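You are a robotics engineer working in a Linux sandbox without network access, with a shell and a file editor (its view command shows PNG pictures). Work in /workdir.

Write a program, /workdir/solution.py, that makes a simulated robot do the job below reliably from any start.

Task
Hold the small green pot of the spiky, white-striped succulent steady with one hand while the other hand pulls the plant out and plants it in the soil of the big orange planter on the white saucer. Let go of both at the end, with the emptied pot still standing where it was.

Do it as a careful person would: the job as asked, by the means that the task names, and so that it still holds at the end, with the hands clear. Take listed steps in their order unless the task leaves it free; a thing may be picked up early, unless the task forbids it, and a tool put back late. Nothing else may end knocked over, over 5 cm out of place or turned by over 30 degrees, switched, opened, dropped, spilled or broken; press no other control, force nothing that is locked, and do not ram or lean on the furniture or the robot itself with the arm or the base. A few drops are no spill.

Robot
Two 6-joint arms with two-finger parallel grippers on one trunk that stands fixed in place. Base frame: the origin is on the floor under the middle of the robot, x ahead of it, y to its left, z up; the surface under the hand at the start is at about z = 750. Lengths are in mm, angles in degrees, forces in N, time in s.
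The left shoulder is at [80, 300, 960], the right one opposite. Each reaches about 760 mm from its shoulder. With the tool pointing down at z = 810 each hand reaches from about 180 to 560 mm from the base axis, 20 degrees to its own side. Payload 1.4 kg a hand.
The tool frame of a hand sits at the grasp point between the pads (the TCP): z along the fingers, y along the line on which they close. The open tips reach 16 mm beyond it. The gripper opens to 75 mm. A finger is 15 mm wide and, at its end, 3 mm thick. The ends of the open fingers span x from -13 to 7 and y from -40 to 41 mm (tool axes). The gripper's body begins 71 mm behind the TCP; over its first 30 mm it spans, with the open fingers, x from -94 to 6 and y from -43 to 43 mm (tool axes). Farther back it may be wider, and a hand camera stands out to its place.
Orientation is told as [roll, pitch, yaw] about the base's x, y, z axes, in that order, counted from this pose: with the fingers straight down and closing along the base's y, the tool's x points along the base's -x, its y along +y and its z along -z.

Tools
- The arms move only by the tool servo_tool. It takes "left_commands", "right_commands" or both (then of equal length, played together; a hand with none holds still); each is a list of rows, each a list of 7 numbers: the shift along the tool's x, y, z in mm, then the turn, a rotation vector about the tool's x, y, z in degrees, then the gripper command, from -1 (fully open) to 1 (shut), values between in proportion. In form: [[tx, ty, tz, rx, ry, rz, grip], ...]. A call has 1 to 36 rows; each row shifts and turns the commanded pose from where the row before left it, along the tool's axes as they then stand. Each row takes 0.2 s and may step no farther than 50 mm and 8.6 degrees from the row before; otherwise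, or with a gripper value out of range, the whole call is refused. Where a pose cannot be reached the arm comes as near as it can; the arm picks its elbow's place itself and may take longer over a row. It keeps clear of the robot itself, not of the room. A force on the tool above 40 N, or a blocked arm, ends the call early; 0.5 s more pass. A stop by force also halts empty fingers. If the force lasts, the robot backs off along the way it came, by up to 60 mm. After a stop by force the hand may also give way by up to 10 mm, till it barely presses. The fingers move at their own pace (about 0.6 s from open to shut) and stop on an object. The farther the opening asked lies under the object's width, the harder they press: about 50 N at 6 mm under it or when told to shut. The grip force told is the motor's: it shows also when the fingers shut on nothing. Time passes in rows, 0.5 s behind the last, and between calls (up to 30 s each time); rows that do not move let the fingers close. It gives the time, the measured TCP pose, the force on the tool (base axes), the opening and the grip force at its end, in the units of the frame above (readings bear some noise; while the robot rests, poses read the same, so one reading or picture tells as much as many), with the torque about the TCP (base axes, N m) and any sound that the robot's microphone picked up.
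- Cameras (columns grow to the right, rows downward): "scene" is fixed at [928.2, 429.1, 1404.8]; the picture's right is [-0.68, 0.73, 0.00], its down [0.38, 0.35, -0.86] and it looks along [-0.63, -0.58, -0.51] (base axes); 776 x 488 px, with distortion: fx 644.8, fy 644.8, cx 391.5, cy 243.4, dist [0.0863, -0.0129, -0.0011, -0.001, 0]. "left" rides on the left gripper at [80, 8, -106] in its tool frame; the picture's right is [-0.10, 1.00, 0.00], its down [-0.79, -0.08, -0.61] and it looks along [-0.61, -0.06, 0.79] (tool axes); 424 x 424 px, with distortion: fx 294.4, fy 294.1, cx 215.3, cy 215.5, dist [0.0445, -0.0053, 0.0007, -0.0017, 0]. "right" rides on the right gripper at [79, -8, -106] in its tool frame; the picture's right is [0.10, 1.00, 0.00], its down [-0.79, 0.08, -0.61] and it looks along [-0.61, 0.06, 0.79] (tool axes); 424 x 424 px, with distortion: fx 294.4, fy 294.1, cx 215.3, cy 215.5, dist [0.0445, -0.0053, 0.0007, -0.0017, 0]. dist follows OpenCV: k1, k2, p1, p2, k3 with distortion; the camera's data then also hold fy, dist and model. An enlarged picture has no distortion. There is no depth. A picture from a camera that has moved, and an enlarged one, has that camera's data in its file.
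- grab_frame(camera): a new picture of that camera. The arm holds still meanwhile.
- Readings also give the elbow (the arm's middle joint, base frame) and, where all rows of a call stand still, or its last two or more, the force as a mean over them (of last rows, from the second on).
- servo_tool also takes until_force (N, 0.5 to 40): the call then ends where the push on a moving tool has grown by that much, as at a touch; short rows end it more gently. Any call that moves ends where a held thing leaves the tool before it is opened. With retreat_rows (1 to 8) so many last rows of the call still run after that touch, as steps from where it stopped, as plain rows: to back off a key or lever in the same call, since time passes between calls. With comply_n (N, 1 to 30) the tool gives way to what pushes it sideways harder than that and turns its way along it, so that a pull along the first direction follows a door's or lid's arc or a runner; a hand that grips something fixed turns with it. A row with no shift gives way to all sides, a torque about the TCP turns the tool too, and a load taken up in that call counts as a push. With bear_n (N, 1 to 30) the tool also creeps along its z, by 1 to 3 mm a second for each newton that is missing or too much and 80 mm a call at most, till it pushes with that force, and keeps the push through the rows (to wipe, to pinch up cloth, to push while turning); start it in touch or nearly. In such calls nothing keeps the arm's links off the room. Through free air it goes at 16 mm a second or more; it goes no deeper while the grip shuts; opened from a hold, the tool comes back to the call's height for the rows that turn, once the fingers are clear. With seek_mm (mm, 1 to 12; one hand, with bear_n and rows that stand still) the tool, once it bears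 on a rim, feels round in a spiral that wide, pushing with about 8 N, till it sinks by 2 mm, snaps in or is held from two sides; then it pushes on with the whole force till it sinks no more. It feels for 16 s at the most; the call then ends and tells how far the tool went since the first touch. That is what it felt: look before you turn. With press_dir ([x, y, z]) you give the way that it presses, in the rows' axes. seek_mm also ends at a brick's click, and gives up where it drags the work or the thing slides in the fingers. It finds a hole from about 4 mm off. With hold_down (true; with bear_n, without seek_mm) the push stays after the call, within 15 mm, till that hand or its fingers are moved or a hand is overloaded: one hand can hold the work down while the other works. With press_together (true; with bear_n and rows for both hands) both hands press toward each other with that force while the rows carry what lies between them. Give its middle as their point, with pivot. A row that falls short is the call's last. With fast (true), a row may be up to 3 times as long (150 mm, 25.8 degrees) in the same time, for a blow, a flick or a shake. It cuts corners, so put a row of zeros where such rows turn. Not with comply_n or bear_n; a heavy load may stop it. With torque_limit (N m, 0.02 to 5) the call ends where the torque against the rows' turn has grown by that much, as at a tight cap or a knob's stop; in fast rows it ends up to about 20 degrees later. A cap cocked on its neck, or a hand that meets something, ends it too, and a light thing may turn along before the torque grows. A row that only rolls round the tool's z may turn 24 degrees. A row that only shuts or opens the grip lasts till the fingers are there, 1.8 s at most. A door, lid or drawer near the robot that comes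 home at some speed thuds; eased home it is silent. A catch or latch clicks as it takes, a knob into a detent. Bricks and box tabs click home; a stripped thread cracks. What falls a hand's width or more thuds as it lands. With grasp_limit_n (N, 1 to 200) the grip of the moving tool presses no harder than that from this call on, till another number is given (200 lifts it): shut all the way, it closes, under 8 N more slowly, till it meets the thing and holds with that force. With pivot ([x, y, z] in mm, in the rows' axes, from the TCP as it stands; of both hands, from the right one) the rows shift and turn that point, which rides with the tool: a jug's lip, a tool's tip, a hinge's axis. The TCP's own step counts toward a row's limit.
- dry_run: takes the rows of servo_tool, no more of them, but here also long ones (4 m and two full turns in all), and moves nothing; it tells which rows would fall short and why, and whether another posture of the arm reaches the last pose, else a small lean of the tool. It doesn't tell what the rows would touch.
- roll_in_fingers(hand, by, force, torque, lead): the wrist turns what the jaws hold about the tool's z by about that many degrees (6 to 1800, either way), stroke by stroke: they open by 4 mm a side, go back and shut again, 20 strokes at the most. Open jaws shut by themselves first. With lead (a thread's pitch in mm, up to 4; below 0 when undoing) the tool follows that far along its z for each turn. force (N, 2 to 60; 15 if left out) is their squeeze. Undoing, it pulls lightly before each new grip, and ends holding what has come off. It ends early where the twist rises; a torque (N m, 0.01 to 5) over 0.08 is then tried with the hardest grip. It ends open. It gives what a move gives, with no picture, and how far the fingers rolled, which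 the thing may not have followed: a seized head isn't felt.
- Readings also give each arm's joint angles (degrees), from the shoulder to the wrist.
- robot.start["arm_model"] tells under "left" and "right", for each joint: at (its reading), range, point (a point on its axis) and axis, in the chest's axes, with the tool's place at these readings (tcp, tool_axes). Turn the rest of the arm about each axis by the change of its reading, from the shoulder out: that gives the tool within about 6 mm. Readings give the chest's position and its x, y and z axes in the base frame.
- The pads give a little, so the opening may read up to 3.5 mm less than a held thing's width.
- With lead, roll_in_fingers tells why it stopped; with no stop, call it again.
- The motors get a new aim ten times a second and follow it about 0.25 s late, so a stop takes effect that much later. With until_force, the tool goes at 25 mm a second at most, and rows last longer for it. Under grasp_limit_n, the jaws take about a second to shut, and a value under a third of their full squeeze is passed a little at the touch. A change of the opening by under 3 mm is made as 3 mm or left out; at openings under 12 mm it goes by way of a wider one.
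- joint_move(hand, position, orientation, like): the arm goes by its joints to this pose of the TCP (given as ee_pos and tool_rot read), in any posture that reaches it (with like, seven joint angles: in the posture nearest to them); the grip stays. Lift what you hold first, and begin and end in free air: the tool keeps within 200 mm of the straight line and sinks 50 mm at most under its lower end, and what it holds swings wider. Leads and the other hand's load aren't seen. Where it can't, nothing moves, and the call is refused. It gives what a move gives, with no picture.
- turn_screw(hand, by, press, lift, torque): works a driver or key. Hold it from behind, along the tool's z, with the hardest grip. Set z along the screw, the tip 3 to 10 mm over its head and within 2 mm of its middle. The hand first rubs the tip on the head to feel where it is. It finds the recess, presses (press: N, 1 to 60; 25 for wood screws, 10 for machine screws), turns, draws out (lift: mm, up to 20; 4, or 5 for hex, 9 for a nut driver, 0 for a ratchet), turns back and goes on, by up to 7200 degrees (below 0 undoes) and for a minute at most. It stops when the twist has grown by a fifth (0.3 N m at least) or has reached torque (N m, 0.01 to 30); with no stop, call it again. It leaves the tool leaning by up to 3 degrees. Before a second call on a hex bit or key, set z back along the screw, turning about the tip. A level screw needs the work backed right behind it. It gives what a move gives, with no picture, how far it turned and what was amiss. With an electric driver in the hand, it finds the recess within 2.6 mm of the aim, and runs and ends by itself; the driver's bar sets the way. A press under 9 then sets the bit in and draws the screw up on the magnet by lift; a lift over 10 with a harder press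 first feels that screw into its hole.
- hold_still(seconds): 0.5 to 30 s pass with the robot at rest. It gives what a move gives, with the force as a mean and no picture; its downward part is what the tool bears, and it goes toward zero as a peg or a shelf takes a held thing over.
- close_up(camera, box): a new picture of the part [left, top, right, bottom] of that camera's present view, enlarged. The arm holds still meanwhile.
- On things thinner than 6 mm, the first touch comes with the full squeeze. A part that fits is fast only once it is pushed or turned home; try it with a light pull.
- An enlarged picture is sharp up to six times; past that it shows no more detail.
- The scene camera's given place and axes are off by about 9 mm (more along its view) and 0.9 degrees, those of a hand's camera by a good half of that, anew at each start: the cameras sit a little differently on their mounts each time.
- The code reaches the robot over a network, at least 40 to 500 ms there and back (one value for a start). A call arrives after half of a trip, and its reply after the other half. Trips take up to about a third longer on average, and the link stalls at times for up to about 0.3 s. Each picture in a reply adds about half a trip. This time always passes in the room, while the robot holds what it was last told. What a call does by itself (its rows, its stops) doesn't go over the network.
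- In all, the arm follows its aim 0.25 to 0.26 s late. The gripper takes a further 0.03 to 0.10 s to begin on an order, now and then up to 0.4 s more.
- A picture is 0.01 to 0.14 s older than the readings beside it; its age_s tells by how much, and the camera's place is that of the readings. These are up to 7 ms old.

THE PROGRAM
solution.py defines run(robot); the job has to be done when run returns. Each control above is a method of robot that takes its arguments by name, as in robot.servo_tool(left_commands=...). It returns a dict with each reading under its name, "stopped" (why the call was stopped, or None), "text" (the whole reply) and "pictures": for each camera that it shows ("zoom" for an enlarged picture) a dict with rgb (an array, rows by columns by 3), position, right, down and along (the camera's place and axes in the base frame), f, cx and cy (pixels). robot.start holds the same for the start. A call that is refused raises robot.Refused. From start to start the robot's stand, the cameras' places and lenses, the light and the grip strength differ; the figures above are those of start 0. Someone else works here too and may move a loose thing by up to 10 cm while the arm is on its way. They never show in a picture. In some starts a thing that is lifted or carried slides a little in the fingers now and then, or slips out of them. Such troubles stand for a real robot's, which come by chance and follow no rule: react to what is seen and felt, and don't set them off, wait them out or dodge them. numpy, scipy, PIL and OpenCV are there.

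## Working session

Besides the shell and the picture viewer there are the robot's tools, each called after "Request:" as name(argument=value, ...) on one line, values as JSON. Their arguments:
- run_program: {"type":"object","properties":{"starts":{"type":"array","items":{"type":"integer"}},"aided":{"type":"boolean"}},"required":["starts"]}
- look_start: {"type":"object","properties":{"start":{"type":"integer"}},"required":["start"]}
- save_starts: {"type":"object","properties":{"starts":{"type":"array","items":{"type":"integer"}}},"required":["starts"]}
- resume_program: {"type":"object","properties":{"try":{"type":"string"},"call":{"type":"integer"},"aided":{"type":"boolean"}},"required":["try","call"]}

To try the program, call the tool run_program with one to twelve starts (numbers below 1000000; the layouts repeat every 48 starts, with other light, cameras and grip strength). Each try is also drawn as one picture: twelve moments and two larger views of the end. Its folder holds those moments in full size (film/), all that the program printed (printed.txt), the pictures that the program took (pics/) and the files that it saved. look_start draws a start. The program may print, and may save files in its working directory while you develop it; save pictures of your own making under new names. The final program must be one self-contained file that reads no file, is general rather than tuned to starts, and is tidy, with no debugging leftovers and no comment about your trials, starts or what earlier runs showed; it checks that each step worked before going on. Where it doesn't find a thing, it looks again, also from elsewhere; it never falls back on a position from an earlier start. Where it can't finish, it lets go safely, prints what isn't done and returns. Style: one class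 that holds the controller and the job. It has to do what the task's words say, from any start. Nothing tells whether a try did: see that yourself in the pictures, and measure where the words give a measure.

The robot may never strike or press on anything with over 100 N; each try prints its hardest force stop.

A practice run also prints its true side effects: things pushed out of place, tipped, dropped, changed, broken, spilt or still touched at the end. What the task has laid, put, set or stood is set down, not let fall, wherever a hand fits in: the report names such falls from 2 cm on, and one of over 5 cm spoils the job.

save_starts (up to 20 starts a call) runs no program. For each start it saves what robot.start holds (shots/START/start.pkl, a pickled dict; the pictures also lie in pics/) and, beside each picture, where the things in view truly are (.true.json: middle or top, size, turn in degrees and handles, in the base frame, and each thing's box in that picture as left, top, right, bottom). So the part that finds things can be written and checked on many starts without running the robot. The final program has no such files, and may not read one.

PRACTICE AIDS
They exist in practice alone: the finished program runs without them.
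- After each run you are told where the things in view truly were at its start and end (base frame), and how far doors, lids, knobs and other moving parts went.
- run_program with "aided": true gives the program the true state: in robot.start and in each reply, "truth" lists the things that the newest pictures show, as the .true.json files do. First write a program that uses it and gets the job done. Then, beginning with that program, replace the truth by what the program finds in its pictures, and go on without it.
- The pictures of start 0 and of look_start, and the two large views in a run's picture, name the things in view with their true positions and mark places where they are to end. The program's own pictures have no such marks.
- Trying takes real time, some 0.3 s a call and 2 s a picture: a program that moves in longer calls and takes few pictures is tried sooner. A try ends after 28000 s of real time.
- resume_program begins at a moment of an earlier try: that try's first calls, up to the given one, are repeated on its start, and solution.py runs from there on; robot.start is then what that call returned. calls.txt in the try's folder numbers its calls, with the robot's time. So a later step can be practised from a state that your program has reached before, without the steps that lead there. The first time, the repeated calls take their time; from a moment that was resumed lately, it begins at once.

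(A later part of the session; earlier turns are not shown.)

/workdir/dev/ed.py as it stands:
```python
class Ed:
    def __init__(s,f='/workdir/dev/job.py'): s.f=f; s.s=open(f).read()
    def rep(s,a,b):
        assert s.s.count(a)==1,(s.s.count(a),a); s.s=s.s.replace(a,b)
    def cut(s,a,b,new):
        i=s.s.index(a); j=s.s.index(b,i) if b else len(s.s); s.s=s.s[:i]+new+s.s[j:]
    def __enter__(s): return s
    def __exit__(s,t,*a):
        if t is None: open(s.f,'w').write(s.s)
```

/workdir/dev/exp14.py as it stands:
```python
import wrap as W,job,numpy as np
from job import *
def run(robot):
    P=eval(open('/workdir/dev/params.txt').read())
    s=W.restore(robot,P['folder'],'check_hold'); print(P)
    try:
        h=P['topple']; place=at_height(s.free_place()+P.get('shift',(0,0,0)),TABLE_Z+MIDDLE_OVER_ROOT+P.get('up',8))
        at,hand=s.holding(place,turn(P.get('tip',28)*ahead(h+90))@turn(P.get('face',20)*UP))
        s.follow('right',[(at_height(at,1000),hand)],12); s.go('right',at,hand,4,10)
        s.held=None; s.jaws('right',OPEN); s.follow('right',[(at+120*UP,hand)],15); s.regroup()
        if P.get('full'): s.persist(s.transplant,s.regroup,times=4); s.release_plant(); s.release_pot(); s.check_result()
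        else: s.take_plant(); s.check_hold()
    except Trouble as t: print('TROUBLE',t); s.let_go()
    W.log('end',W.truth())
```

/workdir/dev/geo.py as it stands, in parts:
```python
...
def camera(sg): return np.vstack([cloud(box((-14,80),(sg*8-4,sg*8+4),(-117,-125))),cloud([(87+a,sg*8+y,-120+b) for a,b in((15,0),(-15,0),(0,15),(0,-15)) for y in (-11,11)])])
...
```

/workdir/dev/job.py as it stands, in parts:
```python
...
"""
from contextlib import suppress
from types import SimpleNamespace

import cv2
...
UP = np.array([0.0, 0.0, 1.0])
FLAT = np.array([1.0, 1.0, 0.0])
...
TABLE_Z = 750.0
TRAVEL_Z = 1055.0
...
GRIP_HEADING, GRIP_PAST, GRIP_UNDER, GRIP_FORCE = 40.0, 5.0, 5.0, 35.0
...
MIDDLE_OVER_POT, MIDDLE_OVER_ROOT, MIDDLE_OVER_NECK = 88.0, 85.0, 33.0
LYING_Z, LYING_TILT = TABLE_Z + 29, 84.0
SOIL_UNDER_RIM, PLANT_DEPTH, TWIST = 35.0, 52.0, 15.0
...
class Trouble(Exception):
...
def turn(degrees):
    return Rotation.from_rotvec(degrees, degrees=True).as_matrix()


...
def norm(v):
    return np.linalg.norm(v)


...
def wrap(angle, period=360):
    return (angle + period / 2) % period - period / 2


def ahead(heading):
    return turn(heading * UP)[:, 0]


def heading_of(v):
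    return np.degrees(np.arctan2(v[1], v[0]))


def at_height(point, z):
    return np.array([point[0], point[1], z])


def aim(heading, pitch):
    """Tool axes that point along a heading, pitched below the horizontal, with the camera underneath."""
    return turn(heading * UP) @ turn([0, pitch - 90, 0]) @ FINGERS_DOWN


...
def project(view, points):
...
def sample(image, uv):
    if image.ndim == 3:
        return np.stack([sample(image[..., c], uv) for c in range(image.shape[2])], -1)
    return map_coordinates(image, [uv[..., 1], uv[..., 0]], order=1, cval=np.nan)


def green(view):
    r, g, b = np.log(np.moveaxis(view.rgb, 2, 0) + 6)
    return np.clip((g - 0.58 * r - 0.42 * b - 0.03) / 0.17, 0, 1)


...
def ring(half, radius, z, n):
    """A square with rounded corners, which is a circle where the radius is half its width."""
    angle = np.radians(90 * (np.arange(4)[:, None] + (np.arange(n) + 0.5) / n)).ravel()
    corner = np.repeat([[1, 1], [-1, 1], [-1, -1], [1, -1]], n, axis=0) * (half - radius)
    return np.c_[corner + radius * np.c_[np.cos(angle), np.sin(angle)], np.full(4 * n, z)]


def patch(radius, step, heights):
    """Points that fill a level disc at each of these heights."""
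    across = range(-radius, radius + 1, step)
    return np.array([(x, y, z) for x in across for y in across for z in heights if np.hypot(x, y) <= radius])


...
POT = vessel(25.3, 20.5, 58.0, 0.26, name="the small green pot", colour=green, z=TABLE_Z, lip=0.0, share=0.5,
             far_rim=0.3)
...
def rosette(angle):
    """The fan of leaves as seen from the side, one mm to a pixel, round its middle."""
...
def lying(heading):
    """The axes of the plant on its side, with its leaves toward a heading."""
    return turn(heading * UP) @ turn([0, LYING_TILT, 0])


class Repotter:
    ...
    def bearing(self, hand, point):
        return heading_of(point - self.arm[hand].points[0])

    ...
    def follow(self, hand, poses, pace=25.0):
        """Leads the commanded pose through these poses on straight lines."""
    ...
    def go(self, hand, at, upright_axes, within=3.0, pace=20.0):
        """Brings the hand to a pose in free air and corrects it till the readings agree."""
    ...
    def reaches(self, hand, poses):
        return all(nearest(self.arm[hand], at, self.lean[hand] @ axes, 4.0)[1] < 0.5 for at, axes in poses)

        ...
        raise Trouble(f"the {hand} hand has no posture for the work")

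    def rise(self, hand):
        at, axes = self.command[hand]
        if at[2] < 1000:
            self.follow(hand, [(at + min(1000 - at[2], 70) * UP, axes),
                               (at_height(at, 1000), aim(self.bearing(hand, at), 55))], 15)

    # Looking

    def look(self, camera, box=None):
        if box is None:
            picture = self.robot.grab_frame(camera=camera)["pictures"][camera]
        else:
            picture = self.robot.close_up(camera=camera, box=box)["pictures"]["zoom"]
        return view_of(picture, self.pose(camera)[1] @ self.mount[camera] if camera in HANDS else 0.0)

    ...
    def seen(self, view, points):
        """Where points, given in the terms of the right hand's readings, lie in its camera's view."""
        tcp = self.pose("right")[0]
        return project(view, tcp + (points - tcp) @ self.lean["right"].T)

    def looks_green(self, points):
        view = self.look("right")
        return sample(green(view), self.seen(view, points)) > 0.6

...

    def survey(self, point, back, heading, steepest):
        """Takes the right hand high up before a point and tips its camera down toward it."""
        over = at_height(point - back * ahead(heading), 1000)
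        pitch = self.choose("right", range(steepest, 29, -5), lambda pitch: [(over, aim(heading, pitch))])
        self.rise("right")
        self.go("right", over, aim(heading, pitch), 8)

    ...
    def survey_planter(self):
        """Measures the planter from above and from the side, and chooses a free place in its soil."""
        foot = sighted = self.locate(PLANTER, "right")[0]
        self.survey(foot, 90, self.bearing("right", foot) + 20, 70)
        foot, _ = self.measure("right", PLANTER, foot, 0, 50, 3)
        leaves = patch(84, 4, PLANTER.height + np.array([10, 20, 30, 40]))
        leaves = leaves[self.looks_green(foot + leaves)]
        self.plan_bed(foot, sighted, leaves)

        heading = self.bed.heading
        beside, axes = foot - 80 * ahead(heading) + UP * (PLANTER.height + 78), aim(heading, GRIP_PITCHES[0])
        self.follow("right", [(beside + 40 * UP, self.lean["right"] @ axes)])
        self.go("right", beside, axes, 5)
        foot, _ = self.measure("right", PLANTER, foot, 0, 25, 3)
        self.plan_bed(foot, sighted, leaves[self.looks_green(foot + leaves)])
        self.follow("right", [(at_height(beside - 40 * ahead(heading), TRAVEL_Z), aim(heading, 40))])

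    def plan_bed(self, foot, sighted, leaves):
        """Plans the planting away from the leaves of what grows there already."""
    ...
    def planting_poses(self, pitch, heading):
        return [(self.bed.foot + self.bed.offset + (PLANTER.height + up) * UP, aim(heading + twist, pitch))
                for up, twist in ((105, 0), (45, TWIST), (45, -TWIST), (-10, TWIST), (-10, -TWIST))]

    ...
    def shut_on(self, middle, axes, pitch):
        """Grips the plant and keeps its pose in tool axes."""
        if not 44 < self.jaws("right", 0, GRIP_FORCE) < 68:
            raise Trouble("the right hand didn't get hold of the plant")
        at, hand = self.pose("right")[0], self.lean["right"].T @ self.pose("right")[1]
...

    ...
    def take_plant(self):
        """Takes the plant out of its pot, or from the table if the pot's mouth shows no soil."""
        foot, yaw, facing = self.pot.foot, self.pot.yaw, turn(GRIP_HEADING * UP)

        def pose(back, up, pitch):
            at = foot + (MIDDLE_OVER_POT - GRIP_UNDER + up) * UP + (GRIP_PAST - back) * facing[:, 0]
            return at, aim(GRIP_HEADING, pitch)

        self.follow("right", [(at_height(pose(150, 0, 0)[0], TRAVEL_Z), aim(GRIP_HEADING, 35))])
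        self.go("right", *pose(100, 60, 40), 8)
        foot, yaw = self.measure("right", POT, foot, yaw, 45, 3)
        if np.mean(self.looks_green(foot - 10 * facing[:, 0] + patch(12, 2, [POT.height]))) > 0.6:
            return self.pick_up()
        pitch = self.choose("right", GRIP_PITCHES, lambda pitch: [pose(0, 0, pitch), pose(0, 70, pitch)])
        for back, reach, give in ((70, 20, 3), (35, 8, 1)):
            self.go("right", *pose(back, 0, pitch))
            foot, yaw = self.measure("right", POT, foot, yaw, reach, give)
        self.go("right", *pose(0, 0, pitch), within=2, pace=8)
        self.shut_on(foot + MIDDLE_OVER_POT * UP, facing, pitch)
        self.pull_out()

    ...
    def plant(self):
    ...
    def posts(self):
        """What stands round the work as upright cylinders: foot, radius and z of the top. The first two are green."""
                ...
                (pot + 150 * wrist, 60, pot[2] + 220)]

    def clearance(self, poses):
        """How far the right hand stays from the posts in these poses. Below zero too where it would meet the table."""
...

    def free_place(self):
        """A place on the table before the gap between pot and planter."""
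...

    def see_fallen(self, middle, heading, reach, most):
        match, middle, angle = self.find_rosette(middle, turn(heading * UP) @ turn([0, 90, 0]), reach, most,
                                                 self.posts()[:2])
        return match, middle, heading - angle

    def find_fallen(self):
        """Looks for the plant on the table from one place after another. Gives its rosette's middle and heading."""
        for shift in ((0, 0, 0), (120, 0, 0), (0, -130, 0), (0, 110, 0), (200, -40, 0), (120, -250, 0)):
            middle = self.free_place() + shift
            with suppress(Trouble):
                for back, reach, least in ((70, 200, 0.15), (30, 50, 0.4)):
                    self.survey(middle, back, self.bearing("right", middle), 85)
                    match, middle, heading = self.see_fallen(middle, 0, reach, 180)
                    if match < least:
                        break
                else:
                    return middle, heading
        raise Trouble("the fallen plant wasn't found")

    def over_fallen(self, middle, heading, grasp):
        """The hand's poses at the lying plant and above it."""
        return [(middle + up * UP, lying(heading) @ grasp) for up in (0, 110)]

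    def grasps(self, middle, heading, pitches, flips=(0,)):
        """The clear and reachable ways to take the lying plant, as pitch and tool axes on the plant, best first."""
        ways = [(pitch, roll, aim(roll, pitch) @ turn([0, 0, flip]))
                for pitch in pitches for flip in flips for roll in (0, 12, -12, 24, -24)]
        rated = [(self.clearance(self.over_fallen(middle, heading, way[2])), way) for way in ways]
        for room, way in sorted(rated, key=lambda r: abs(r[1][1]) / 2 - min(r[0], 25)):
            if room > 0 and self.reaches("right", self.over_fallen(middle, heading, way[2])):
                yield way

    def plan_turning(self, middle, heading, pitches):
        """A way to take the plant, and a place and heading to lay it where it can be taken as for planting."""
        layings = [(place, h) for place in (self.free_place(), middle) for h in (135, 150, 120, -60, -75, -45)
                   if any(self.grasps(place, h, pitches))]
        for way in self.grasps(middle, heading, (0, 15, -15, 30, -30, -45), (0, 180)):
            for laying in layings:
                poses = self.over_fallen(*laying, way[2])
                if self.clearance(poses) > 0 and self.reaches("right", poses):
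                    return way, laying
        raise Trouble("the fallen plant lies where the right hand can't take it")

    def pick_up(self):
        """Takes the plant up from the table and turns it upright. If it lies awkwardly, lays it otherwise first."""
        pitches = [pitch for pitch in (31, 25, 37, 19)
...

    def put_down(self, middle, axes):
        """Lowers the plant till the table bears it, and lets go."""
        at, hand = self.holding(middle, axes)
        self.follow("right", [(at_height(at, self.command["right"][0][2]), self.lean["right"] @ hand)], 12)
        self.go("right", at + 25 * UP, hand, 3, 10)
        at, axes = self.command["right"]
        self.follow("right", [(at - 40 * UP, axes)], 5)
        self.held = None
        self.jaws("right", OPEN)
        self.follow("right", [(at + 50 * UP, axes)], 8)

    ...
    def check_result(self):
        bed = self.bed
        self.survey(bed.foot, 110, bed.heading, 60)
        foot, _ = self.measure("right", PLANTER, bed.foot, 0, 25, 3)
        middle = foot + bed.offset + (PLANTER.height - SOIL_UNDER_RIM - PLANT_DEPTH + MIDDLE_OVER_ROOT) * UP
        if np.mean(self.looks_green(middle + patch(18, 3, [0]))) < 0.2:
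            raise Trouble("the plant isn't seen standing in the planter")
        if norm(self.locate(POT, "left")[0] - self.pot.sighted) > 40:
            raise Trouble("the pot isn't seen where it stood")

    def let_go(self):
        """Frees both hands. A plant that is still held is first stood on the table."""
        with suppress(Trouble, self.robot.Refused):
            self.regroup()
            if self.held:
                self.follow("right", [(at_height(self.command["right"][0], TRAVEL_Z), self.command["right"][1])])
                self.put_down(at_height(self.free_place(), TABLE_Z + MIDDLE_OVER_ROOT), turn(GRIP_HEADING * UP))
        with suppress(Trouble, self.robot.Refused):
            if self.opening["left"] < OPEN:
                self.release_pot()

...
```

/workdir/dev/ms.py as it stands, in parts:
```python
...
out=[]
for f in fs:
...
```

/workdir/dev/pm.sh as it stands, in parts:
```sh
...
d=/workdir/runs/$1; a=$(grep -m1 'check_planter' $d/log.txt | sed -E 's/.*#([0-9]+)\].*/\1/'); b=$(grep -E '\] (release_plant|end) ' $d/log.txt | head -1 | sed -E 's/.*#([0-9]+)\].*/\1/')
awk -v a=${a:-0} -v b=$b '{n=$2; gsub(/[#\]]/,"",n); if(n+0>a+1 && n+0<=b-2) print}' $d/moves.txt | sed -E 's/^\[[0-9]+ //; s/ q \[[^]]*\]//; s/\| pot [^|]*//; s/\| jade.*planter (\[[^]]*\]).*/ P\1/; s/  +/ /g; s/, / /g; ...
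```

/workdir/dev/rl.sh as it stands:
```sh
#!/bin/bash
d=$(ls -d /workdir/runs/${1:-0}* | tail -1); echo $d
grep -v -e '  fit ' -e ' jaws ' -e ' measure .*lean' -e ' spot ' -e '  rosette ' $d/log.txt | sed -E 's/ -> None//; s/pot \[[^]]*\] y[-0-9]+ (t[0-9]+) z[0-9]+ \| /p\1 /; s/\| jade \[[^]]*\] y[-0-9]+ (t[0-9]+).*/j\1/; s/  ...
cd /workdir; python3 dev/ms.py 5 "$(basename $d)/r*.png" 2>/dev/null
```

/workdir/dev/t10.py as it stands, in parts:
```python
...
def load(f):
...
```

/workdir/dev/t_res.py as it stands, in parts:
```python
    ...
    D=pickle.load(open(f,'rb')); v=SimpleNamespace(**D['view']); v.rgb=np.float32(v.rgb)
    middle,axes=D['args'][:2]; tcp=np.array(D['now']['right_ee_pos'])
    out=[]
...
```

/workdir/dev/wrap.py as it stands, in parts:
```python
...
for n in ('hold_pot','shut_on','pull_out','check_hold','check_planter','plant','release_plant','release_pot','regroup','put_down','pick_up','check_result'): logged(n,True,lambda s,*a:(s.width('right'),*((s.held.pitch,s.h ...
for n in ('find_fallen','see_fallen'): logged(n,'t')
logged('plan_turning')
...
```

```bash
cd /workdir; cp dev/job.py dev/job_v5.py; python3 - <<'E'
import sys; sys.path.insert(0,'dev')
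from ed import Ed
with Ed() as e:
    e.cut("    def rise(self, hand):","    # Looking",'''    def rise(self, hand):
        at, axes = self.command[hand]
        self.follow(hand, [(at_height(at, max(at[2], 1000)), axes)], 15)

''')
    e.cut("    def looks_green(self","    def survey(self",'''    def green_at(self, points, hidden=()):
        """How green these points look to the right camera. What lies within the hidden posts doesn't count."""
        view = self.look("right")
        colour = green(view)
        for foot, radius, top in hidden:
            rings = np.vstack([ring(radius, radius, z, 4) for z in (foot[2], top)]) + foot * FLAT
            cv2.fillConvexPoly(colour, cv2.convexHull(np.int32(self.seen(view, rings).clip(-1e4, 1e4))), 0.0)
        return np.nan_to_num(sample(colour, self.seen(view, points)))

    def find_rosette(self, middle, axes, reach, most, hidden=()):
        """Looks for the rosette in the yz plane of these axes, shifted by up to reach and leaning by up to most.

        Gives the match, its middle and its lean about x.
        """
        u, v = np.mgrid[-reach - 45:reach + 46, -reach - 45:reach + 46]
        plane = middle + u[..., None] * axes[:, 2] - v[..., None] * axes[:, 1]
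        image, found = self.green_at(plane, hidden), []
        for angle in range(-most, most + 1, 3):
            fan = rosette(angle)
            unlike, _, (j, i), _ = cv2.minMaxLoc(cv2.matchTemplate(image, fan, cv2.TM_SQDIFF))
            found.append((1 - unlike / np.sum(fan ** 2), plane[i + 45, j + 45], angle))
        return max(found, key=lambda f: f[0])

''')
    e.rep("leaves[self.looks_green(foot + leaves)]\n        self.plan_bed(foot, sighted, leaves)","leaves[self.green_at(foot + leaves) > 0.6]\n        self.plan_bed(foot, sighted, leaves)")
    e.rep("leaves[self.looks_green(foot + leaves)])","leaves[self.green_at(foot + leaves) > 0.6])")
    e.rep("np.mean(self.looks_green(foot - 10 * facing[:, 0] + patch(12, 2, [POT.height]))) > 0.6","self.green_at(foot - 10 * facing[:, 0] + patch(12, 2, [POT.height])).mean() > 0.65")
    e.rep("np.mean(self.looks_green(middle + patch(18, 3, [0]))) < 0.2","self.green_at(middle + patch(18, 3, [0])).mean() < 0.25")
    e.cut("    def see_fallen(self","    def put_down(self",'''    def find_fallen(self):
        """Looks for the plant on the table from one place after another.

        Gives the middle of its rosette and the heading in which it lies, which is None if it stands.
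        """
        level, hidden = turn([0, 90, 0]), self.posts()[:2]
        for shift in ((0, 0, 0), (120, 0, 0), (0, -130, 0), (0, 110, 0), (200, -40, 0), (120, -250, 0)):
            place = self.free_place() + shift
            with suppress(Trouble):
                self.survey(place, 70, self.bearing("right", place), 85)
                match, place, _ = self.find_rosette(place, level, 200, 180, hidden)
                if match < 0.15:
                    continue
                # Two views agree on the place of the leaves only at their true height.
                points, middles = place + patch(90, 3, [0, STANDING_Z - LYING_Z]).reshape(-1, 2, 3), []
                for back, steepest in ((150, 50), (30, 85)):
                    self.survey(place, back, self.bearing("right", place), steepest)
                    weights = self.green_at(points, hidden)[..., None] + 1e-6
                    middles.append((weights * points).sum(0) / weights.sum(0))
                if_lying, if_standing = np.linalg.norm(middles[0] - middles[1], axis=1)
                match, place, angle = self.find_rosette(place, level, 50, 180, hidden)
                if match > 0.25:
                    return (place, -angle) if if_lying < if_standing else (middles[1][1], None)
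        raise Trouble("the fallen plant wasn't found")

    def over(self, middle, axes, grasp):
        """The hand's poses at the plant and above it, for these tool axes on the plant."""
        hand = axes @ grasp
        return [(middle + hand @ [GRIP_UNDER, 0, GRIP_PAST] + up * UP, hand) for up in (0, 70)]

    def grasps(self, middle, heading, pitches, flips=(0,)):
        """The clear and reachable ways to take the plant, best first: its axes, the pitch and the tool axes on it."""
        axes, step = (turn(self.bearing("right", middle) * UP), 22) if heading is None else (lying(heading), 8)
        rated = []
        for roll, pitch, flip in product(range(-3, 4), pitches, flips):
            rolled, grasp = axes @ turn(roll * step * UP), aim(0, pitch) @ turn(flip * UP)
            room = self.clearance(self.over(middle, rolled, grasp))
            rated.append((4 * abs(roll) - min(room, 25), room, (rolled, pitch, grasp)))
        for _, room, (rolled, pitch, grasp) in sorted(rated, key=lambda r: r[0]):
            if room > 0 and self.reaches("right", self.over(middle, rolled, grasp)):
                yield rolled, pitch, grasp

    def plan_turning(self, middle, heading, pitches):
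        """A way to take the lying plant, and a pose to lay it in, from which it can be taken as for planting."""
        if heading is not None:
            layings = [(place, h) for place in (self.free_place(), middle) for h in (135, 150, 120, -60, -75, -45)
                       if any(self.grasps(place, h, pitches))]
            for axes, pitch, grasp in self.grasps(middle, heading, (0, 15, -15, 30, -30, -45), (0, 180)):
                for place, h in layings:
                    turned = turn((h - heading) * UP) @ axes
                    poses = self.over(place, turned, grasp)
                    if self.clearance(poses) > 0 and self.reaches("right", poses):
                        return (axes, pitch, grasp), (place, turned)
        raise Trouble("the fallen plant is where the right hand can't take it")

    def pick_up(self):
        """Takes the plant up from the table and holds it upright. If it lies awkwardly, lays it otherwise first."""
        pitches = [pitch for pitch in (25, 31, 19)
                   if self.reaches("right", self.planting_poses(pitch, self.bed.heading))]
        for _ in range(3):
            middle, heading = self.find_fallen()
            way, laying = next(self.grasps(middle, heading, pitches), None), None
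            if way is None:
                way, laying = self.plan_turning(middle, heading, pitches)
            axes, pitch, grasp = way
            self.follow("right", [(self.over(middle, axes, grasp)[1][0] + 70 * UP, self.lean["right"] @ axes @ grasp)])
            for _ in range(2):
                at, hand = self.over(middle, axes, grasp)[0]
                self.go("right", at + 55 * UP, hand, 2.5, 12)
                match, middle, _ = self.find_rosette(middle, axes, 25, 18, self.posts()[:2])
                if match < 0.3:
                    raise Trouble("the right hand lost sight of the fallen plant")
            at, hand = self.over(middle, axes, grasp)[0]
            self.go("right", at + 45 * UP, hand, 2, 10)
            self.go("right", at, hand, 6, 6)
            self.shut_on(middle, axes, pitch)
            at, hand = self.command["right"]
            self.follow("right", [(at + 75 * UP, hand)], 8)
            if laying is None:
                place = self.free_place()
                steep = aim(self.bearing("right", place), pitch if heading is None else 70)
                return self.follow("right", [(at_height(place, 1010), steep),
                                             (at_height(place, TRAVEL_Z), aim(self.bed.heading, pitch))], 12)
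            self.put_down(*laying)
        raise Trouble("the fallen plant can't be taken as for planting")

''')
    e.rep("LYING_Z, LYING_TILT = TABLE_Z + 29, 84.0","STANDING_Z, LYING_Z, LYING_TILT = TABLE_Z + MIDDLE_OVER_ROOT, TABLE_Z + 29, 84.0")
    e.rep("at_height(self.free_place(), TABLE_Z + MIDDLE_OVER_ROOT)","at_height(self.free_place(), STANDING_Z)")
    e.rep("from contextlib import suppress\n","from contextlib import suppress\nfrom itertools import product\n")
E
sed -i "s/for n in ('find_fallen','see_fallen'): logged(n,'t')/logged('find_fallen','t')/" dev/wrap.py
sed -i "s/ -e '  rosette ' / /" dev/rl.sh
echo "dict(folder='042_start28',topple=10,shift=(0,0,0),full=True)" > dev/params.txt
```

```text
(no output)
```

Request:
resume_program(try="042_start28", call=61, aided=true)

```text
start 28: the program ran to its end; ended at 210 s after 106 calls; force stops 0; side effects: none; picture: runs/044_start28/film.png
truly, at the start (base frame, mm): zebra haworthia nursery pot middle [510.0, 100.0, 779.0], turned -90.0 degrees; zebra haworthia middle [510.0, 98.0, 806.0], turned -90.0 degrees; terracotta-coloured planter middle [515.0, -149.0, 815.0], turned -90.0 degrees; jade crassula middle [472.0, -101.0, 841.0], turned -90.0 degrees; white saucer middle [510.0, -150.0, 761.0], turned -90.0 degrees; metal scoop middle [695.0, 300.0, 771.0], turned 82.0 degrees; dusty empty nursery pot middle [734.0, -408.0, 773.0], turned -82.0 degrees; spoon middle [772.0, 300.0, 759.0], turned -84.0 degrees; green echeveria middle [805.0, -181.0, 801.0], turned -89.0 degrees; watering jug middle [735.0, 585.0, 822.0], turned 110.0 degrees; green echeveria nursery pot middle [809.0, -179.0, 779.0], turned -89.0 degrees; potting mix tub middle [775.0, 85.0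, 785.0], turned -90.0 degrees
truly, at the end (base frame, mm): zebra haworthia nursery pot middle [514.0, 96.0, 779.0], turned -90.0 degrees; zebra haworthia middle [388.0, 1.0, 803.0], turned -103.0 degrees; jade crassula middle [472.0, -101.0, 841.0], turned -90.0 degrees; terracotta-coloured planter middle [515.0, -149.0, 815.0], turned -90.0 degrees; metal scoop middle [695.0, 300.0, 771.0], turned 82.0 degrees; white saucer middle [510.0, -150.0, 761.0], turned -90.0 degrees; spoon middle [772.0, 300.0, 759.0], turned -84.0 degrees; watering jug middle [735.0, 585.0, 822.0], turned 110.0 degrees; potting mix tub middle [775.0, 85.0, 785.0], turned -90.0 degrees; plant mister trigger middle [865.0, 361.0, 930.0], turned to -0.0 degrees (shut 0.0, open 20.0)
truly, parts that move: plant mister trigger turns from 0 (shut) to 20 (open) degrees: -0 at the start, -0 to -0 on the way, -0 at the end
{'folder': '042_start28', 'topple': 10, 'shift': (0, 0, 0), 'full': True}
Trying again: the right hand lost sight of the fallen plant.
Trying again: the right hand lost sight of the fallen plant.
Trying again: the right hand lost sight of the fallen plant.
TROUBLE the right hand lost sight of the fallen plant
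```

```bash
cd /workdir; bash dev/rl.sh
```

```text
/workdir/runs/044_start28
[85 #68] regroup 74.50 plant [388 1 803] y-103 t0 z750
[96 #76] rosette 5 0.46 [-0. 6. -32.] 24
[104 #83] rosette 6 0.43 [-0. -3. -10.] 162
[104 #83] find_fallen -> ([384. 5.6 835. ] None) plant [388 1 803] y-103 t0 z750
[110 #87] rosette 7 0.39 [-0. 4. 12.] 6
[112 #90] rosette 8 0.28 [-0. 3. 1.] 3
[112 #90] pick_up RAISED Trouble('the right hand lost sight of the fallen plant') plant [388 1 803] y-103 t0 z750
[115 #92] regroup 74.50 plant [388 1 803] y-103 t0 z750
[126 #100] rosette 13 0.46 [-0. 7. -32.] 24
[133 #107] rosette 14 0.42 [-0. -4. -11.] 162
[133 #107] find_fallen -> ([383.6 6.1 835. ] None) plant [388 1 803] y-103 t0 z750
[140 #111] rosette 15 0.38 [0. 3. 12.] 6
[142 #114] rosette 16 0.30 [0. 3. 2.] 3
[142 #114] pick_up RAISED Trouble('the right hand lost sight of the fallen plant') plant [388 1 803] y-103 t0 z750
[145 #116] regroup 74.50 plant [388 1 803] y-103 t0 z750
[155 #124] rosette 21 0.45 [-0. 7. -45.] 162
[162 #131] rosette 22 0.42 [0. -3. 4.] 162
[162 #131] find_fallen -> ([383.6 6.2 835. ] None) plant [388 1 803] y-103 t0 z750
[168 #135] rosette 23 0.38 [-0. 4. 12.] 6
[170 #138] rosette 24 0.27 [0. 3. 2.] 3
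[170 #138] pick_up RAISED Trouble('the right hand lost sight of the fallen plant') plant [388 1 803] y-103 t0 z750
[174 #140] regroup 74.50 plant [388 1 803] y-103 t0 z750
[184 #148] rosette 29 0.47 [-0. 12. -34.] -72
[191 #155] rosette 30 0.43 [-0. -11. -8.] 162
[191 #155] find_fallen -> ([385.4 6.3 835. ] None) plant [388 1 803] y-103 t0 z750
[198 #159] rosette 31 0.38 [-0. 5. 12.] 6
[200 #162] rosette 32 0.22 [-0. 4. 3.] 3
[200 #162] pick_up RAISED Trouble('the right hand lost sight of the fallen plant') plant [388 1 803] y-103 t0 z750
[203 #164] regroup 74.50 plant [388 1 803] y-103 t0 z750
[210 #167] release_pot 74.50 plant [388 1 803] y-103 t0 z750
[210 #167] end plant [388 1 803] y-103 t0 z750
```

```bash
cd /workdir; python3 dev/ms.py 4 '044*/r0[5-8].png'
```

```text
(no output)
```

View /workdir/dev/a.png

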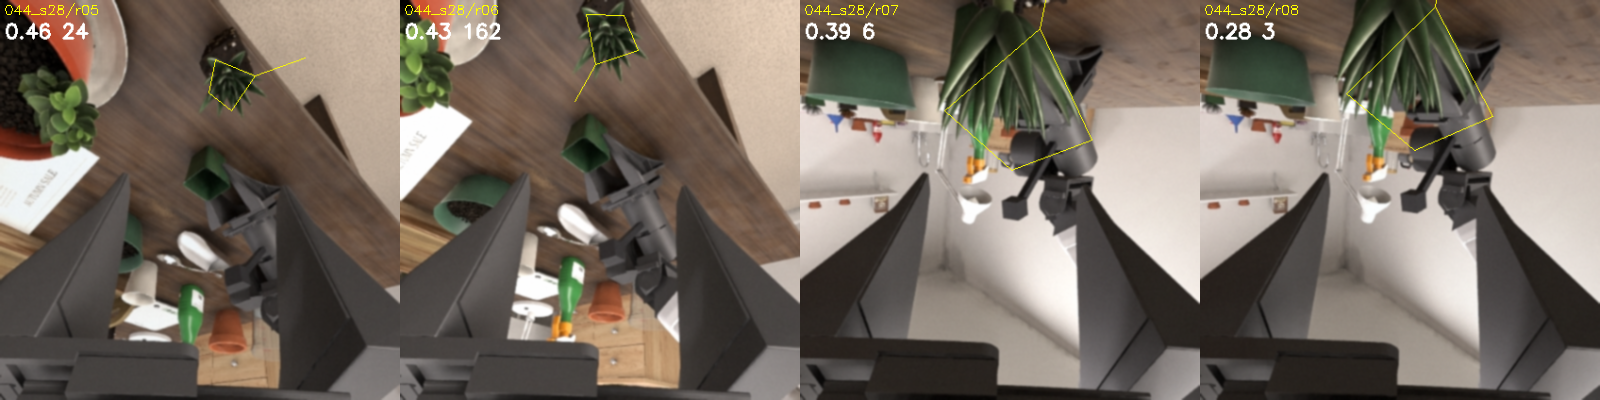

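```bash
cd /workdir; python3 - <<'E'
import sys; sys.path.insert(0,'dev')
from ed import Ed
with Ed() as e:
    e.cut("""            self.follow("right", [(self.over(middle, axes, grasp)[1][0] + 70""","""            self.shut_on(middle, axes, pitch)""",'''            above, hand = self.over(middle, axes, grasp)[1]
            self.follow("right", [(above + 70 * UP, self.lean["right"] @ hand)])
            for _ in range(2):
                self.go("right", self.over(middle, axes, grasp)[0][0] + 50 * UP, hand, 2, 10)
                match, better, _ = self.find_rosette(middle, axes, 20, 12)
                middle = better if match > 0.45 else middle
            self.go("right", *self.over(middle, axes, grasp)[0], 6, 6)
''')
E

```

```text
(no output)
```

Request:
resume_program(try="044_start28", call=61, aided=true)

```text
start 28: the program ran to its end; ended at 195 s after 66 calls; force stops 0; side effects: none; picture: runs/045_start28/film.png
truly, at the start (base frame, mm): zebra haworthia nursery pot middle [510.0, 100.0, 779.0], turned -90.0 degrees; zebra haworthia middle [510.0, 98.0, 806.0], turned -90.0 degrees; terracotta-coloured planter middle [515.0, -149.0, 815.0], turned -90.0 degrees; jade crassula middle [472.0, -101.0, 841.0], turned -90.0 degrees; white saucer middle [510.0, -150.0, 761.0], turned -90.0 degrees; metal scoop middle [695.0, 300.0, 771.0], turned 82.0 degrees; dusty empty nursery pot middle [734.0, -408.0, 773.0], turned -82.0 degrees; spoon middle [772.0, 300.0, 759.0], turned -84.0 degrees; green echeveria middle [805.0, -181.0, 801.0], turned -89.0 degrees; watering jug middle [735.0, 585.0, 822.0], turned 110.0 degrees; green echeveria nursery pot middle [809.0, -179.0, 779.0], turned -89.0 degrees; potting mix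 tub middle [775.0, 85.0, 785.0], turned -90.0 degrees
truly, at the end (base frame, mm): zebra haworthia nursery pot middle [514.0, 96.0, 779.0], turned -90.0 degrees; zebra haworthia middle [532.0, -157.0, 853.0], turned -76.0 degrees; jade crassula middle [470.0, -100.0, 841.0], turned -90.0 degrees; terracotta-coloured planter middle [513.0, -148.0, 815.0], turned -90.0 degrees; white saucer middle [510.0, -150.0, 761.0], turned -90.0 degrees; metal scoop middle [695.0, 300.0, 771.0], turned 82.0 degrees; spoon middle [772.0, 300.0, 759.0], turned -84.0 degrees; green echeveria middle [805.0, -181.0, 801.0], turned -89.0 degrees; green echeveria nursery pot middle [809.0, -179.0, 779.0], turned -89.0 degrees; watering jug middle [735.0, 585.0, 822.0], turned 110.0 degrees; potting mix tub middle [775.0, 85.0, 785.0], turned -90.0 degrees; plant mister trigger middle [865.0, 361.0, 930.0], turned to -0.0 degrees (shut 0.0, open 20.0)
truly, parts that move: plant mister trigger turns from 0 (shut) to 20 (open) degrees: -0 at the start, -0 to -0 on the way, -0 at the end
{'folder': '042_start28', 'topple': 10, 'shift': (0, 0, 0), 'full': True}
```

```bash
cd /workdir; bash dev/rl.sh; python3 dev/ps.py '045*'
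```

```text
/workdir/runs/045_start28
[86 #68] regroup 74.50 plant [377 5 803] y-93 t0 z750
[96 #76] rosette 5 0.44 [-0. 8. -57.] 150
[103 #83] rosette 6 0.44 [0. -3. 4.] 150
[103 #83] find_fallen -> ([372. 9.8 835. ] None) plant [377 5 803] y-93 t0 z750
[110 #87] rosette 7 0.52 [0. -5. -1.] -6
[112 #90] rosette 8 0.50 [-0. -2. -1.] 0
[116 #92] shut_on 56.00 25 [-0.5 -0. -6.2] R[0.1 0.5 0.2] plant [381 1 804] y-93 t3 z749
[122 #94] pick_up 55.70 25 [-0.5 -0. -6.2] R[0.1 0.5 0.2] plant [432 14 1029] y-75 t4 z973
[122 #95] rosette 9 0.77 [-0. -3. 3.] -3
[122 #95] check_hold 55.70 25 [-3.2 -0. -7.5] R[0.1 0.5 0.2] plant [432 14 1029] y-75 t4 z973
[122 #97] check_planter 55.70 25 [-3.2 -0. -7.5] R[0.1 0.5 0.2] plant [432 13 1027] y-75 t5 z971
[174 #113] plant 55.40 25 [-3.2 -0. -7.5] R[0.1 0.5 0.2] plant [536 -158 841] y-76 t1 z787
[183 #118] release_plant 75.10 plant [533 -157 852] y-76 t3 z797
[190 #121] release_pot 75.10 plant [532 -157 853] y-76 t4 z797
[193 #127] check_result 75.10 plant [532 -157 853] y-76 t5 z797
[193 #127] end plant [532 -157 853] y-76 t5 z797
045_s28 t 3 3 3 2 2 2 1 1 1 | end t4 z797 zmin 787 f/s/u +0 -0 -1 w 55.7>55.4 dz 81 off [ 17 -10] [19 -9] P [-2  1]
```

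```bash
cd /workdir; echo "dict(folder='042_start28',topple=10,tip=60,up=-15,shift=(40,-10,0),full=True)" > dev/params.txt
```

```text
(no output)
```

Request:
resume_program(try="044_start28", call=61, aided=true)

```text
start 28: the program ran to its end; ended at 97 s after 11 calls; force stops 0; side effects: none; picture: runs/046_start28/film.png
truly, at the start (base frame, mm): zebra haworthia nursery pot middle [510.0, 100.0, 779.0], turned -90.0 degrees; zebra haworthia middle [510.0, 98.0, 806.0], turned -90.0 degrees; terracotta-coloured planter middle [515.0, -149.0, 815.0], turned -90.0 degrees; jade crassula middle [472.0, -101.0, 841.0], turned -90.0 degrees; white saucer middle [510.0, -150.0, 761.0], turned -90.0 degrees; metal scoop middle [695.0, 300.0, 771.0], turned 82.0 degrees; dusty empty nursery pot middle [734.0, -408.0, 773.0], turned -82.0 degrees; spoon middle [772.0, 300.0, 759.0], turned -84.0 degrees; green echeveria middle [805.0, -181.0, 801.0], turned -89.0 degrees; watering jug middle [735.0, 585.0, 822.0], turned 110.0 degrees; green echeveria nursery pot middle [809.0, -179.0, 779.0], turned -89.0 degrees; potting mix tub middle [775.0, 85.0, 785.0], turned -90.0 degrees
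truly, at the end (base frame, mm): zebra haworthia nursery pot middle [513.0, 97.0, 779.0], turned -90.0 degrees; zebra haworthia middle [437.0, 19.0, 803.0], turned -92.0 degrees; jade crassula middle [472.0, -101.0, 841.0], turned -90.0 degrees; terracotta-coloured planter middle [515.0, -149.0, 815.0], turned -90.0 degrees; white saucer middle [510.0, -150.0, 761.0], turned -90.0 degrees; metal scoop middle [695.0, 300.0, 771.0], turned 82.0 degrees; potting mix tub middle [775.0, 85.0, 785.0], turned -90.0 degrees; spoon middle [772.0, 300.0, 759.0], turned -84.0 degrees; watering jug middle [735.0, 585.0, 822.0], turned 110.0 degrees; plant mister trigger middle [865.0, 361.0, 930.0], turned to -0.0 degrees (shut 0.0, open 20.0)
truly, parts that move: plant mister trigger turns from 0 (shut) to 20 (open) degrees: -0 at the start, -0 to -0 on the way, -0 at the end
{'folder': '042_start28', 'topple': 10, 'tip': 60, 'up': -15, 'shift': (40, -10, 0), 'full': True}
TROUBLE the right hand can't reach far enough
```

```bash
cd /workdir; bash dev/rl.sh; python3 dev/ps.py '046*'
```

```text
/workdir/runs/046_start28
[75 #63] regroup 56.50 25 [5.7 -0. -2.4] R[-0. 0.2 -0.2] plant [446 35 1006] y-91 t2 z952
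[89 #69] put_down 74.50 plant [437 19 803] y-92 t0 z750
[96 #72] release_pot 74.50 plant [437 19 803] y-92 t0 z750
[96 #72] end plant [437 19 803] y-92 t0 z750
```

```bash
cd /workdir; sed -i "s/s.follow('right',\[(at_height(at,1000),hand)\],12)/s.follow('right',[(at_height(at,950),s.command['right'][1]),(at_height(at,890),hand)],12)/; s/at+120\*UP/at+90*UP/" dev/exp14.py; echo "dict(folder='042_start28',topple=10,face=10,tip=60,up=-15,shift=(40,-10,0),full=True)" > dev/params.txt
```

```text
(no output)
```

Request:
resume_program(try="044_start28", call=61, aided=true)

```text
start 28: the program ran to its end; ended at 202 s after 96 calls; force stops 0; side effects: none; picture: runs/047_start28/film.png
truly, at the start (base frame, mm): zebra haworthia nursery pot middle [510.0, 100.0, 779.0], turned -90.0 degrees; zebra haworthia middle [510.0, 98.0, 806.0], turned -90.0 degrees; terracotta-coloured planter middle [515.0, -149.0, 815.0], turned -90.0 degrees; jade crassula middle [472.0, -101.0, 841.0], turned -90.0 degrees; white saucer middle [510.0, -150.0, 761.0], turned -90.0 degrees; metal scoop middle [695.0, 300.0, 771.0], turned 82.0 degrees; dusty empty nursery pot middle [734.0, -408.0, 773.0], turned -82.0 degrees; spoon middle [772.0, 300.0, 759.0], turned -84.0 degrees; green echeveria middle [805.0, -181.0, 801.0], turned -89.0 degrees; watering jug middle [735.0, 585.0, 822.0], turned 110.0 degrees; green echeveria nursery pot middle [809.0, -179.0, 779.0], turned -89.0 degrees; potting mix tub middle [775.0, 85.0, 785.0], turned -90.0 degrees
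truly, at the end (base frame, mm): zebra haworthia nursery pot middle [514.0, 96.0, 779.0], turned -90.0 degrees; zebra haworthia middle [472.0, 24.0, 776.0], turned -141.0 degrees; jade crassula middle [472.0, -101.0, 841.0], turned -90.0 degrees; terracotta-coloured planter middle [515.0, -149.0, 815.0], turned -90.0 degrees; metal scoop middle [695.0, 300.0, 771.0], turned 82.0 degrees; white saucer middle [510.0, -150.0, 761.0], turned -90.0 degrees; spoon middle [772.0, 300.0, 759.0], turned -84.0 degrees; potting mix tub middle [775.0, 85.0, 785.0], turned -90.0 degrees; watering jug middle [735.0, 585.0, 822.0], turned 110.0 degrees; plant mister trigger middle [865.0, 361.0, 930.0], turned to -0.0 degrees (shut 0.0, open 20.0)
truly, parts that move: plant mister trigger turns from 0 (shut) to 20 (open) degrees: -0 at the start, -0 to -0 on the way, -0 at the end
{'folder': '042_start28', 'topple': 10, 'face': 10, 'tip': 60, 'up': -15, 'shift': (40, -10, 0), 'full': True}
Trying again: the right hand didn't get hold of the plant.
Trying again: the fallen plant is where the right hand can't take it.
Trying again: the fallen plant is where the right hand can't take it.
TROUBLE the fallen plant is where the right hand can't take it
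```

```bash
cd /workdir; bash dev/rl.sh; python3 dev/ps.py '047*'
```

```text
/workdir/runs/047_start28
[94 #75] regroup 74.50 plant [461 25 776] y-167 t84 z739
[105 #83] rosette 5 0.75 [0. 8. 46.] 48
[113 #90] rosette 6 0.62 [0. 3. 5.] 138
[113 #90] find_fallen -> ([485.3 29.6 779. ] -138) plant [461 25 776] y-167 t84 z739
[113 #90] plan_turning -> ((R[96.6 37.1 -107.3] 30 R[155.9 0. 90. ]) ([434.3 18.6 779. ] R[-94.8 39.3 105.2])) 
[119 #94] rosette 7 -0.29 [-0. 0. 19.] -9
[122 #98] rosette 8 -0.29 [0. 0. 17.] -9
[127 #101] shut_on RAISED Trouble("the right hand didn't get hold of the plant") plant [473 22 777] y-85 t85 z737
[127 #101] pick_up RAISED Trouble("the right hand didn't get hold of the plant") plant [473 22 777] y-85 t85 z737
[132 #103] regroup 75.10 plant [472 24 776] y-141 t84 z739
[143 #111] rosette 13 0.67 [0. 29. 48.] -87
[150 #118] rosette 14 0.31 [0. 5. 27.] -87
[150 #118] find_fallen -> ([509.3 52.6 779. ] 87) plant [472 24 776] y-141 t84 z739
[150 #118] plan_turning RAISED Trouble("the fallen plant is where the right hand can't take it") plant [472 24 776] y-141 t84 z739
[150 #118] pick_up RAISED Trouble("the fallen plant is where the right hand can't take it") plant [472 24 776] y-141 t84 z739
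[153 #120] regroup 75.10 plant [472 24 776] y-141 t84 z739
[163 #128] rosette 19 0.67 [0. 29. 48.] -87
[170 #135] rosette 20 0.25 [0. 7. 30.] -90
[170 #135] find_fallen -> ([512.3 54.6 779. ] 90) plant [472 24 776] y-141 t84 z739
[170 #135] plan_turning RAISED Trouble("the fallen plant is where the right hand can't take it") plant [472 24 776] y-141 t84 z739
[170 #135] pick_up RAISED Trouble("the fallen plant is where the right hand can't take it") plant [472 24 776] y-141 t84 z739
[173 #137] regroup 75.10 plant [472 24 776] y-141 t84 z739
[184 #145] rosette 25 0.66 [0. 29. 48.] -87
[192 #152] rosette 26 0.29 [0. 6. 29.] -87
[192 #152] find_fallen -> ([511.3 53.6 779. ] 87) plant [472 24 776] y-141 t84 z739
[192 #152] plan_turning RAISED Trouble("the fallen plant is where the right hand can't take it") plant [472 24 776] y-141 t84 z739
[192 #152] pick_up RAISED Trouble("the fallen plant is where the right hand can't take it") plant [472 24 776] y-141 t84 z739
[194 #154] regroup 75.10 plant [472 24 776] y-141 t84 z739
[202 #157] release_pot 75.10 plant [472 24 776] y-141 t84 z739
[202 #157] end plant [472 24 776] y-141 t84 z739
```

```bash
cd /workdir; python3 dev/ms.py 4 '047*/r0[5-7].png' '047*/r13.png'
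```

```text
(no output)
```

View /workdir/dev/a.png

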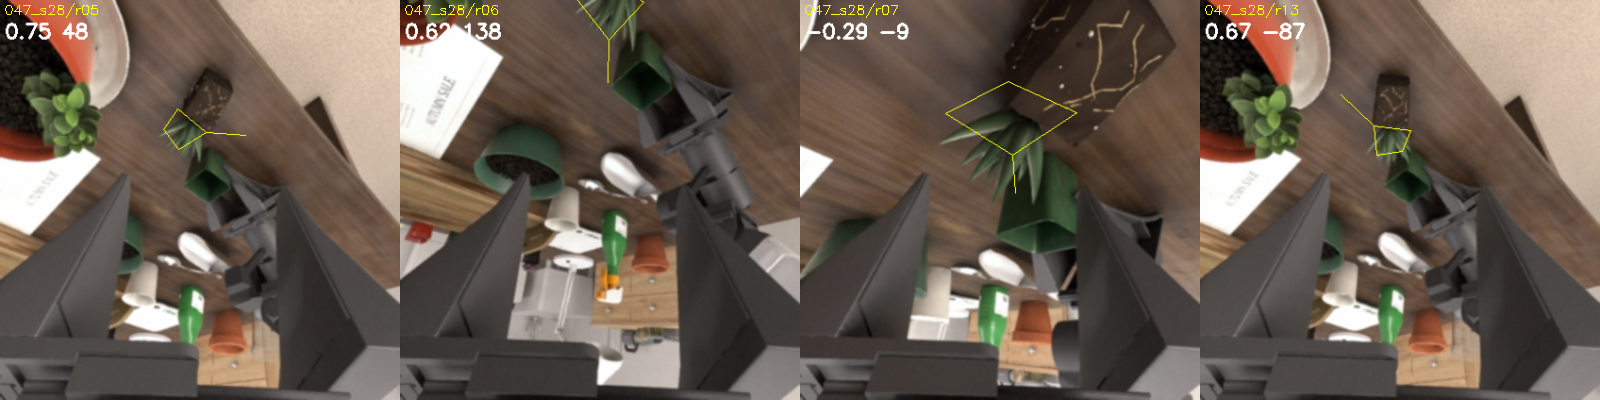

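```bash
cd /workdir; cat > dev/t_head.py <<'E'
import sys,glob,pickle,re,numpy as np; sys.path.insert(0,'/workdir/dev')
from job import *
np.set_printoptions(precision=2,suppress=True,linewidth=200)
for f in ['038_start10/r05','038_start10/r06','047_start28/r05','047_start28/r13','047_start28/r19']:
    D=pickle.load(open(f'/workdir/runs/{f}.pkl','rb')); v=SimpleNamespace(**D['view']); v.rgb=np.float32(v.rgb)
    tcp=np.array(D['now']['right_ee_pos']); seen=lambda p:project(v,tcp+(p-tcp)@D['lean'].T)
    middle=D['out'][1]
    pts=middle+patch(36,2,[0]); w=np.nan_to_num(sample(green(v),seen(pts))); middle=w@pts/w.sum()
    hs=np.arange(-180,180,5); ball=patch(19,3,[0])
    for name,im in (('red',v.rgb[...,0]),('max',v.rgb.max(2)),('redg',v.rgb[...,0]+100*green(v))):
        b=np.array([np.nanmean(sample(im,seen(middle-60*ahead(h)+ball))) for h in hs])
        i=np.nanargmin(b); far=np.abs(wrap(hs-hs[i]))>50
        print(f,name,hs[i],'dark %.0f next %.0f @%d median %.0f'%(b[i],np.nanmin(b[far]),hs[far][np.nanargmin(b[far])],np.nanmedian(b)),end=' | ')
    c=np.array(D['truth']['zebra haworthia']['centre']); print('true~',round(heading_of(middle-c)))
E
python3 dev/t_head.py; grep -h -B1 'held thing left' runs/030_start20/log.txt runs/039_start33/log.txt | cut -c1-60; for r in 030_start20 039_start33; do grep -E ' r [0-9]+ p' runs/$r/moves.txt | awk '{ if ($0 ~ /w (5[0-9]|4[0-9]|3[0-9]|2[0-9])\.[0-9] /) print }' | sed -E 's/ c-p.* w / w /; s/\| pot [^|]*//; s/\| jade.*//' | sed -n 2,8p; done
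```

```text
038_start10/r05 red 165 dark 42 next 68 @90 median 79 | 038_start10/r05 max 165 dark 42 next 68 @90 median 79 | 038_start10/r05 redg 165 dark 42 next 68 @90 median 79 | true~ -151
038_start10/r06 red 165 dark 45 next 73 @95 median 81 | 038_start10/r06 max 165 dark 45 next 73 @95 median 81 | 038_start10/r06 redg 165 dark 45 next 73 @95 median 81 | true~ -151
047_start28/r05 red -115 dark 34 next 60 @30 median 99 | 047_start28/r05 max -120 dark 40 next 60 @30 median 99 | 047_start28/r05 redg 30 dark 60 next 77 @-60 median 108 | true~ 34
047_start28/r13 red -120 dark 19 next 70 @-65 median 89 | 047_start28/r13 max -120 dark 29 next 70 @-65 median 89 | 047_start28/r13 redg 55 dark 71 next 73 @-55 median 102 | true~ 66
047_start28/r19 red -120 dark 19 next 70 @-65 median 89 | 047_start28/r19 max -120 dark 28 next 70 @-65 median 89 | 047_start28/r19 redg 55 dark 72 next 74 @-55 median 102 | true~ 66
chest axes: [[1.0, 0.0, 0.0], [0.0, 1.0, 0.0], [0.0, 0.0, 1.
stopped in row 1 (right hand): the held thing left the tool;
[70 #59] pull_out RAISED Trouble('the right hand stopped in 
--
[70 #56] shut_on -> None 56.60 25 [ 2.9 -0.  -4.3] R[-0.1 -0
[77 #60] STOPPED stopped in row 1 (right hand): the held thi
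[77 #60] pull_out RAISED Trouble('the right hand stopped in 
[63 #53] r 1 p [520.3 157.2 839.2] w 57.1 | plant [511, 145, 807] y-89 t3 z752 
[65 #55] r 4 p [520.2 157.1 840. ] w 57.1 | plant [510, 145, 807] y-89 t2 z752 
[66 #56] r 4 p [518.4 155.4 849.9] w 57.1 | plant [509, 143, 817] y-89 t2 z762 
[67 #57] r 4 p [517.8 154.3 861.3] w 57.1 | plant [508, 142, 829] y-89 t2 z774 
[69 #58] r 4 p [518.7 155.6 876.5] w 53.0 | plant [509, 145, 806] y-88 t1 z753 
[70 #59] r 4 p [519.4 156.1 880.1] w 41.3 | plant [509, 145, 806] y-88 t0 z753 
[70 #56] r 1 p [518.  111.6 842. ] w 56.6 | plant [511, 94, 807] y-89 t2 z753 
[72 #57] r 4 p [517.6 110.8 842.7] w 56.6 | plant [511, 94, 807] y-89 t2 z753 
[73 #58] r 4 p [515.9 109.8 852.9] w 56.6 | plant [509, 93, 818] y-89 t2 z763 
[75 #59] r 4 p [516.5 109.3 869.3] w 57.7 | plant [510, 95, 807] y-89 t1 z753 
[77 #60] r 4 p [516.4 110.9 875.1] w 27.4 | plant [510, 95, 807] y-89 t1 z753 
[101 #80] r 1 p [518.9 107.8 840.7] w 56.8 | plant [512, 93, 808] y-88 t3 z752 
[102 #81] r 4 p [518.2 108.5 841.6] w 56.8 | plant [512, 93, 808] y-88 t3 z753 /workdir/dev/t_head.py:11: RuntimeWarning: Mean of empty slice
  b=np.array([np.nanmean(sample(im,seen(middle-60*ahead(h)+ball))) for h in hs])
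```

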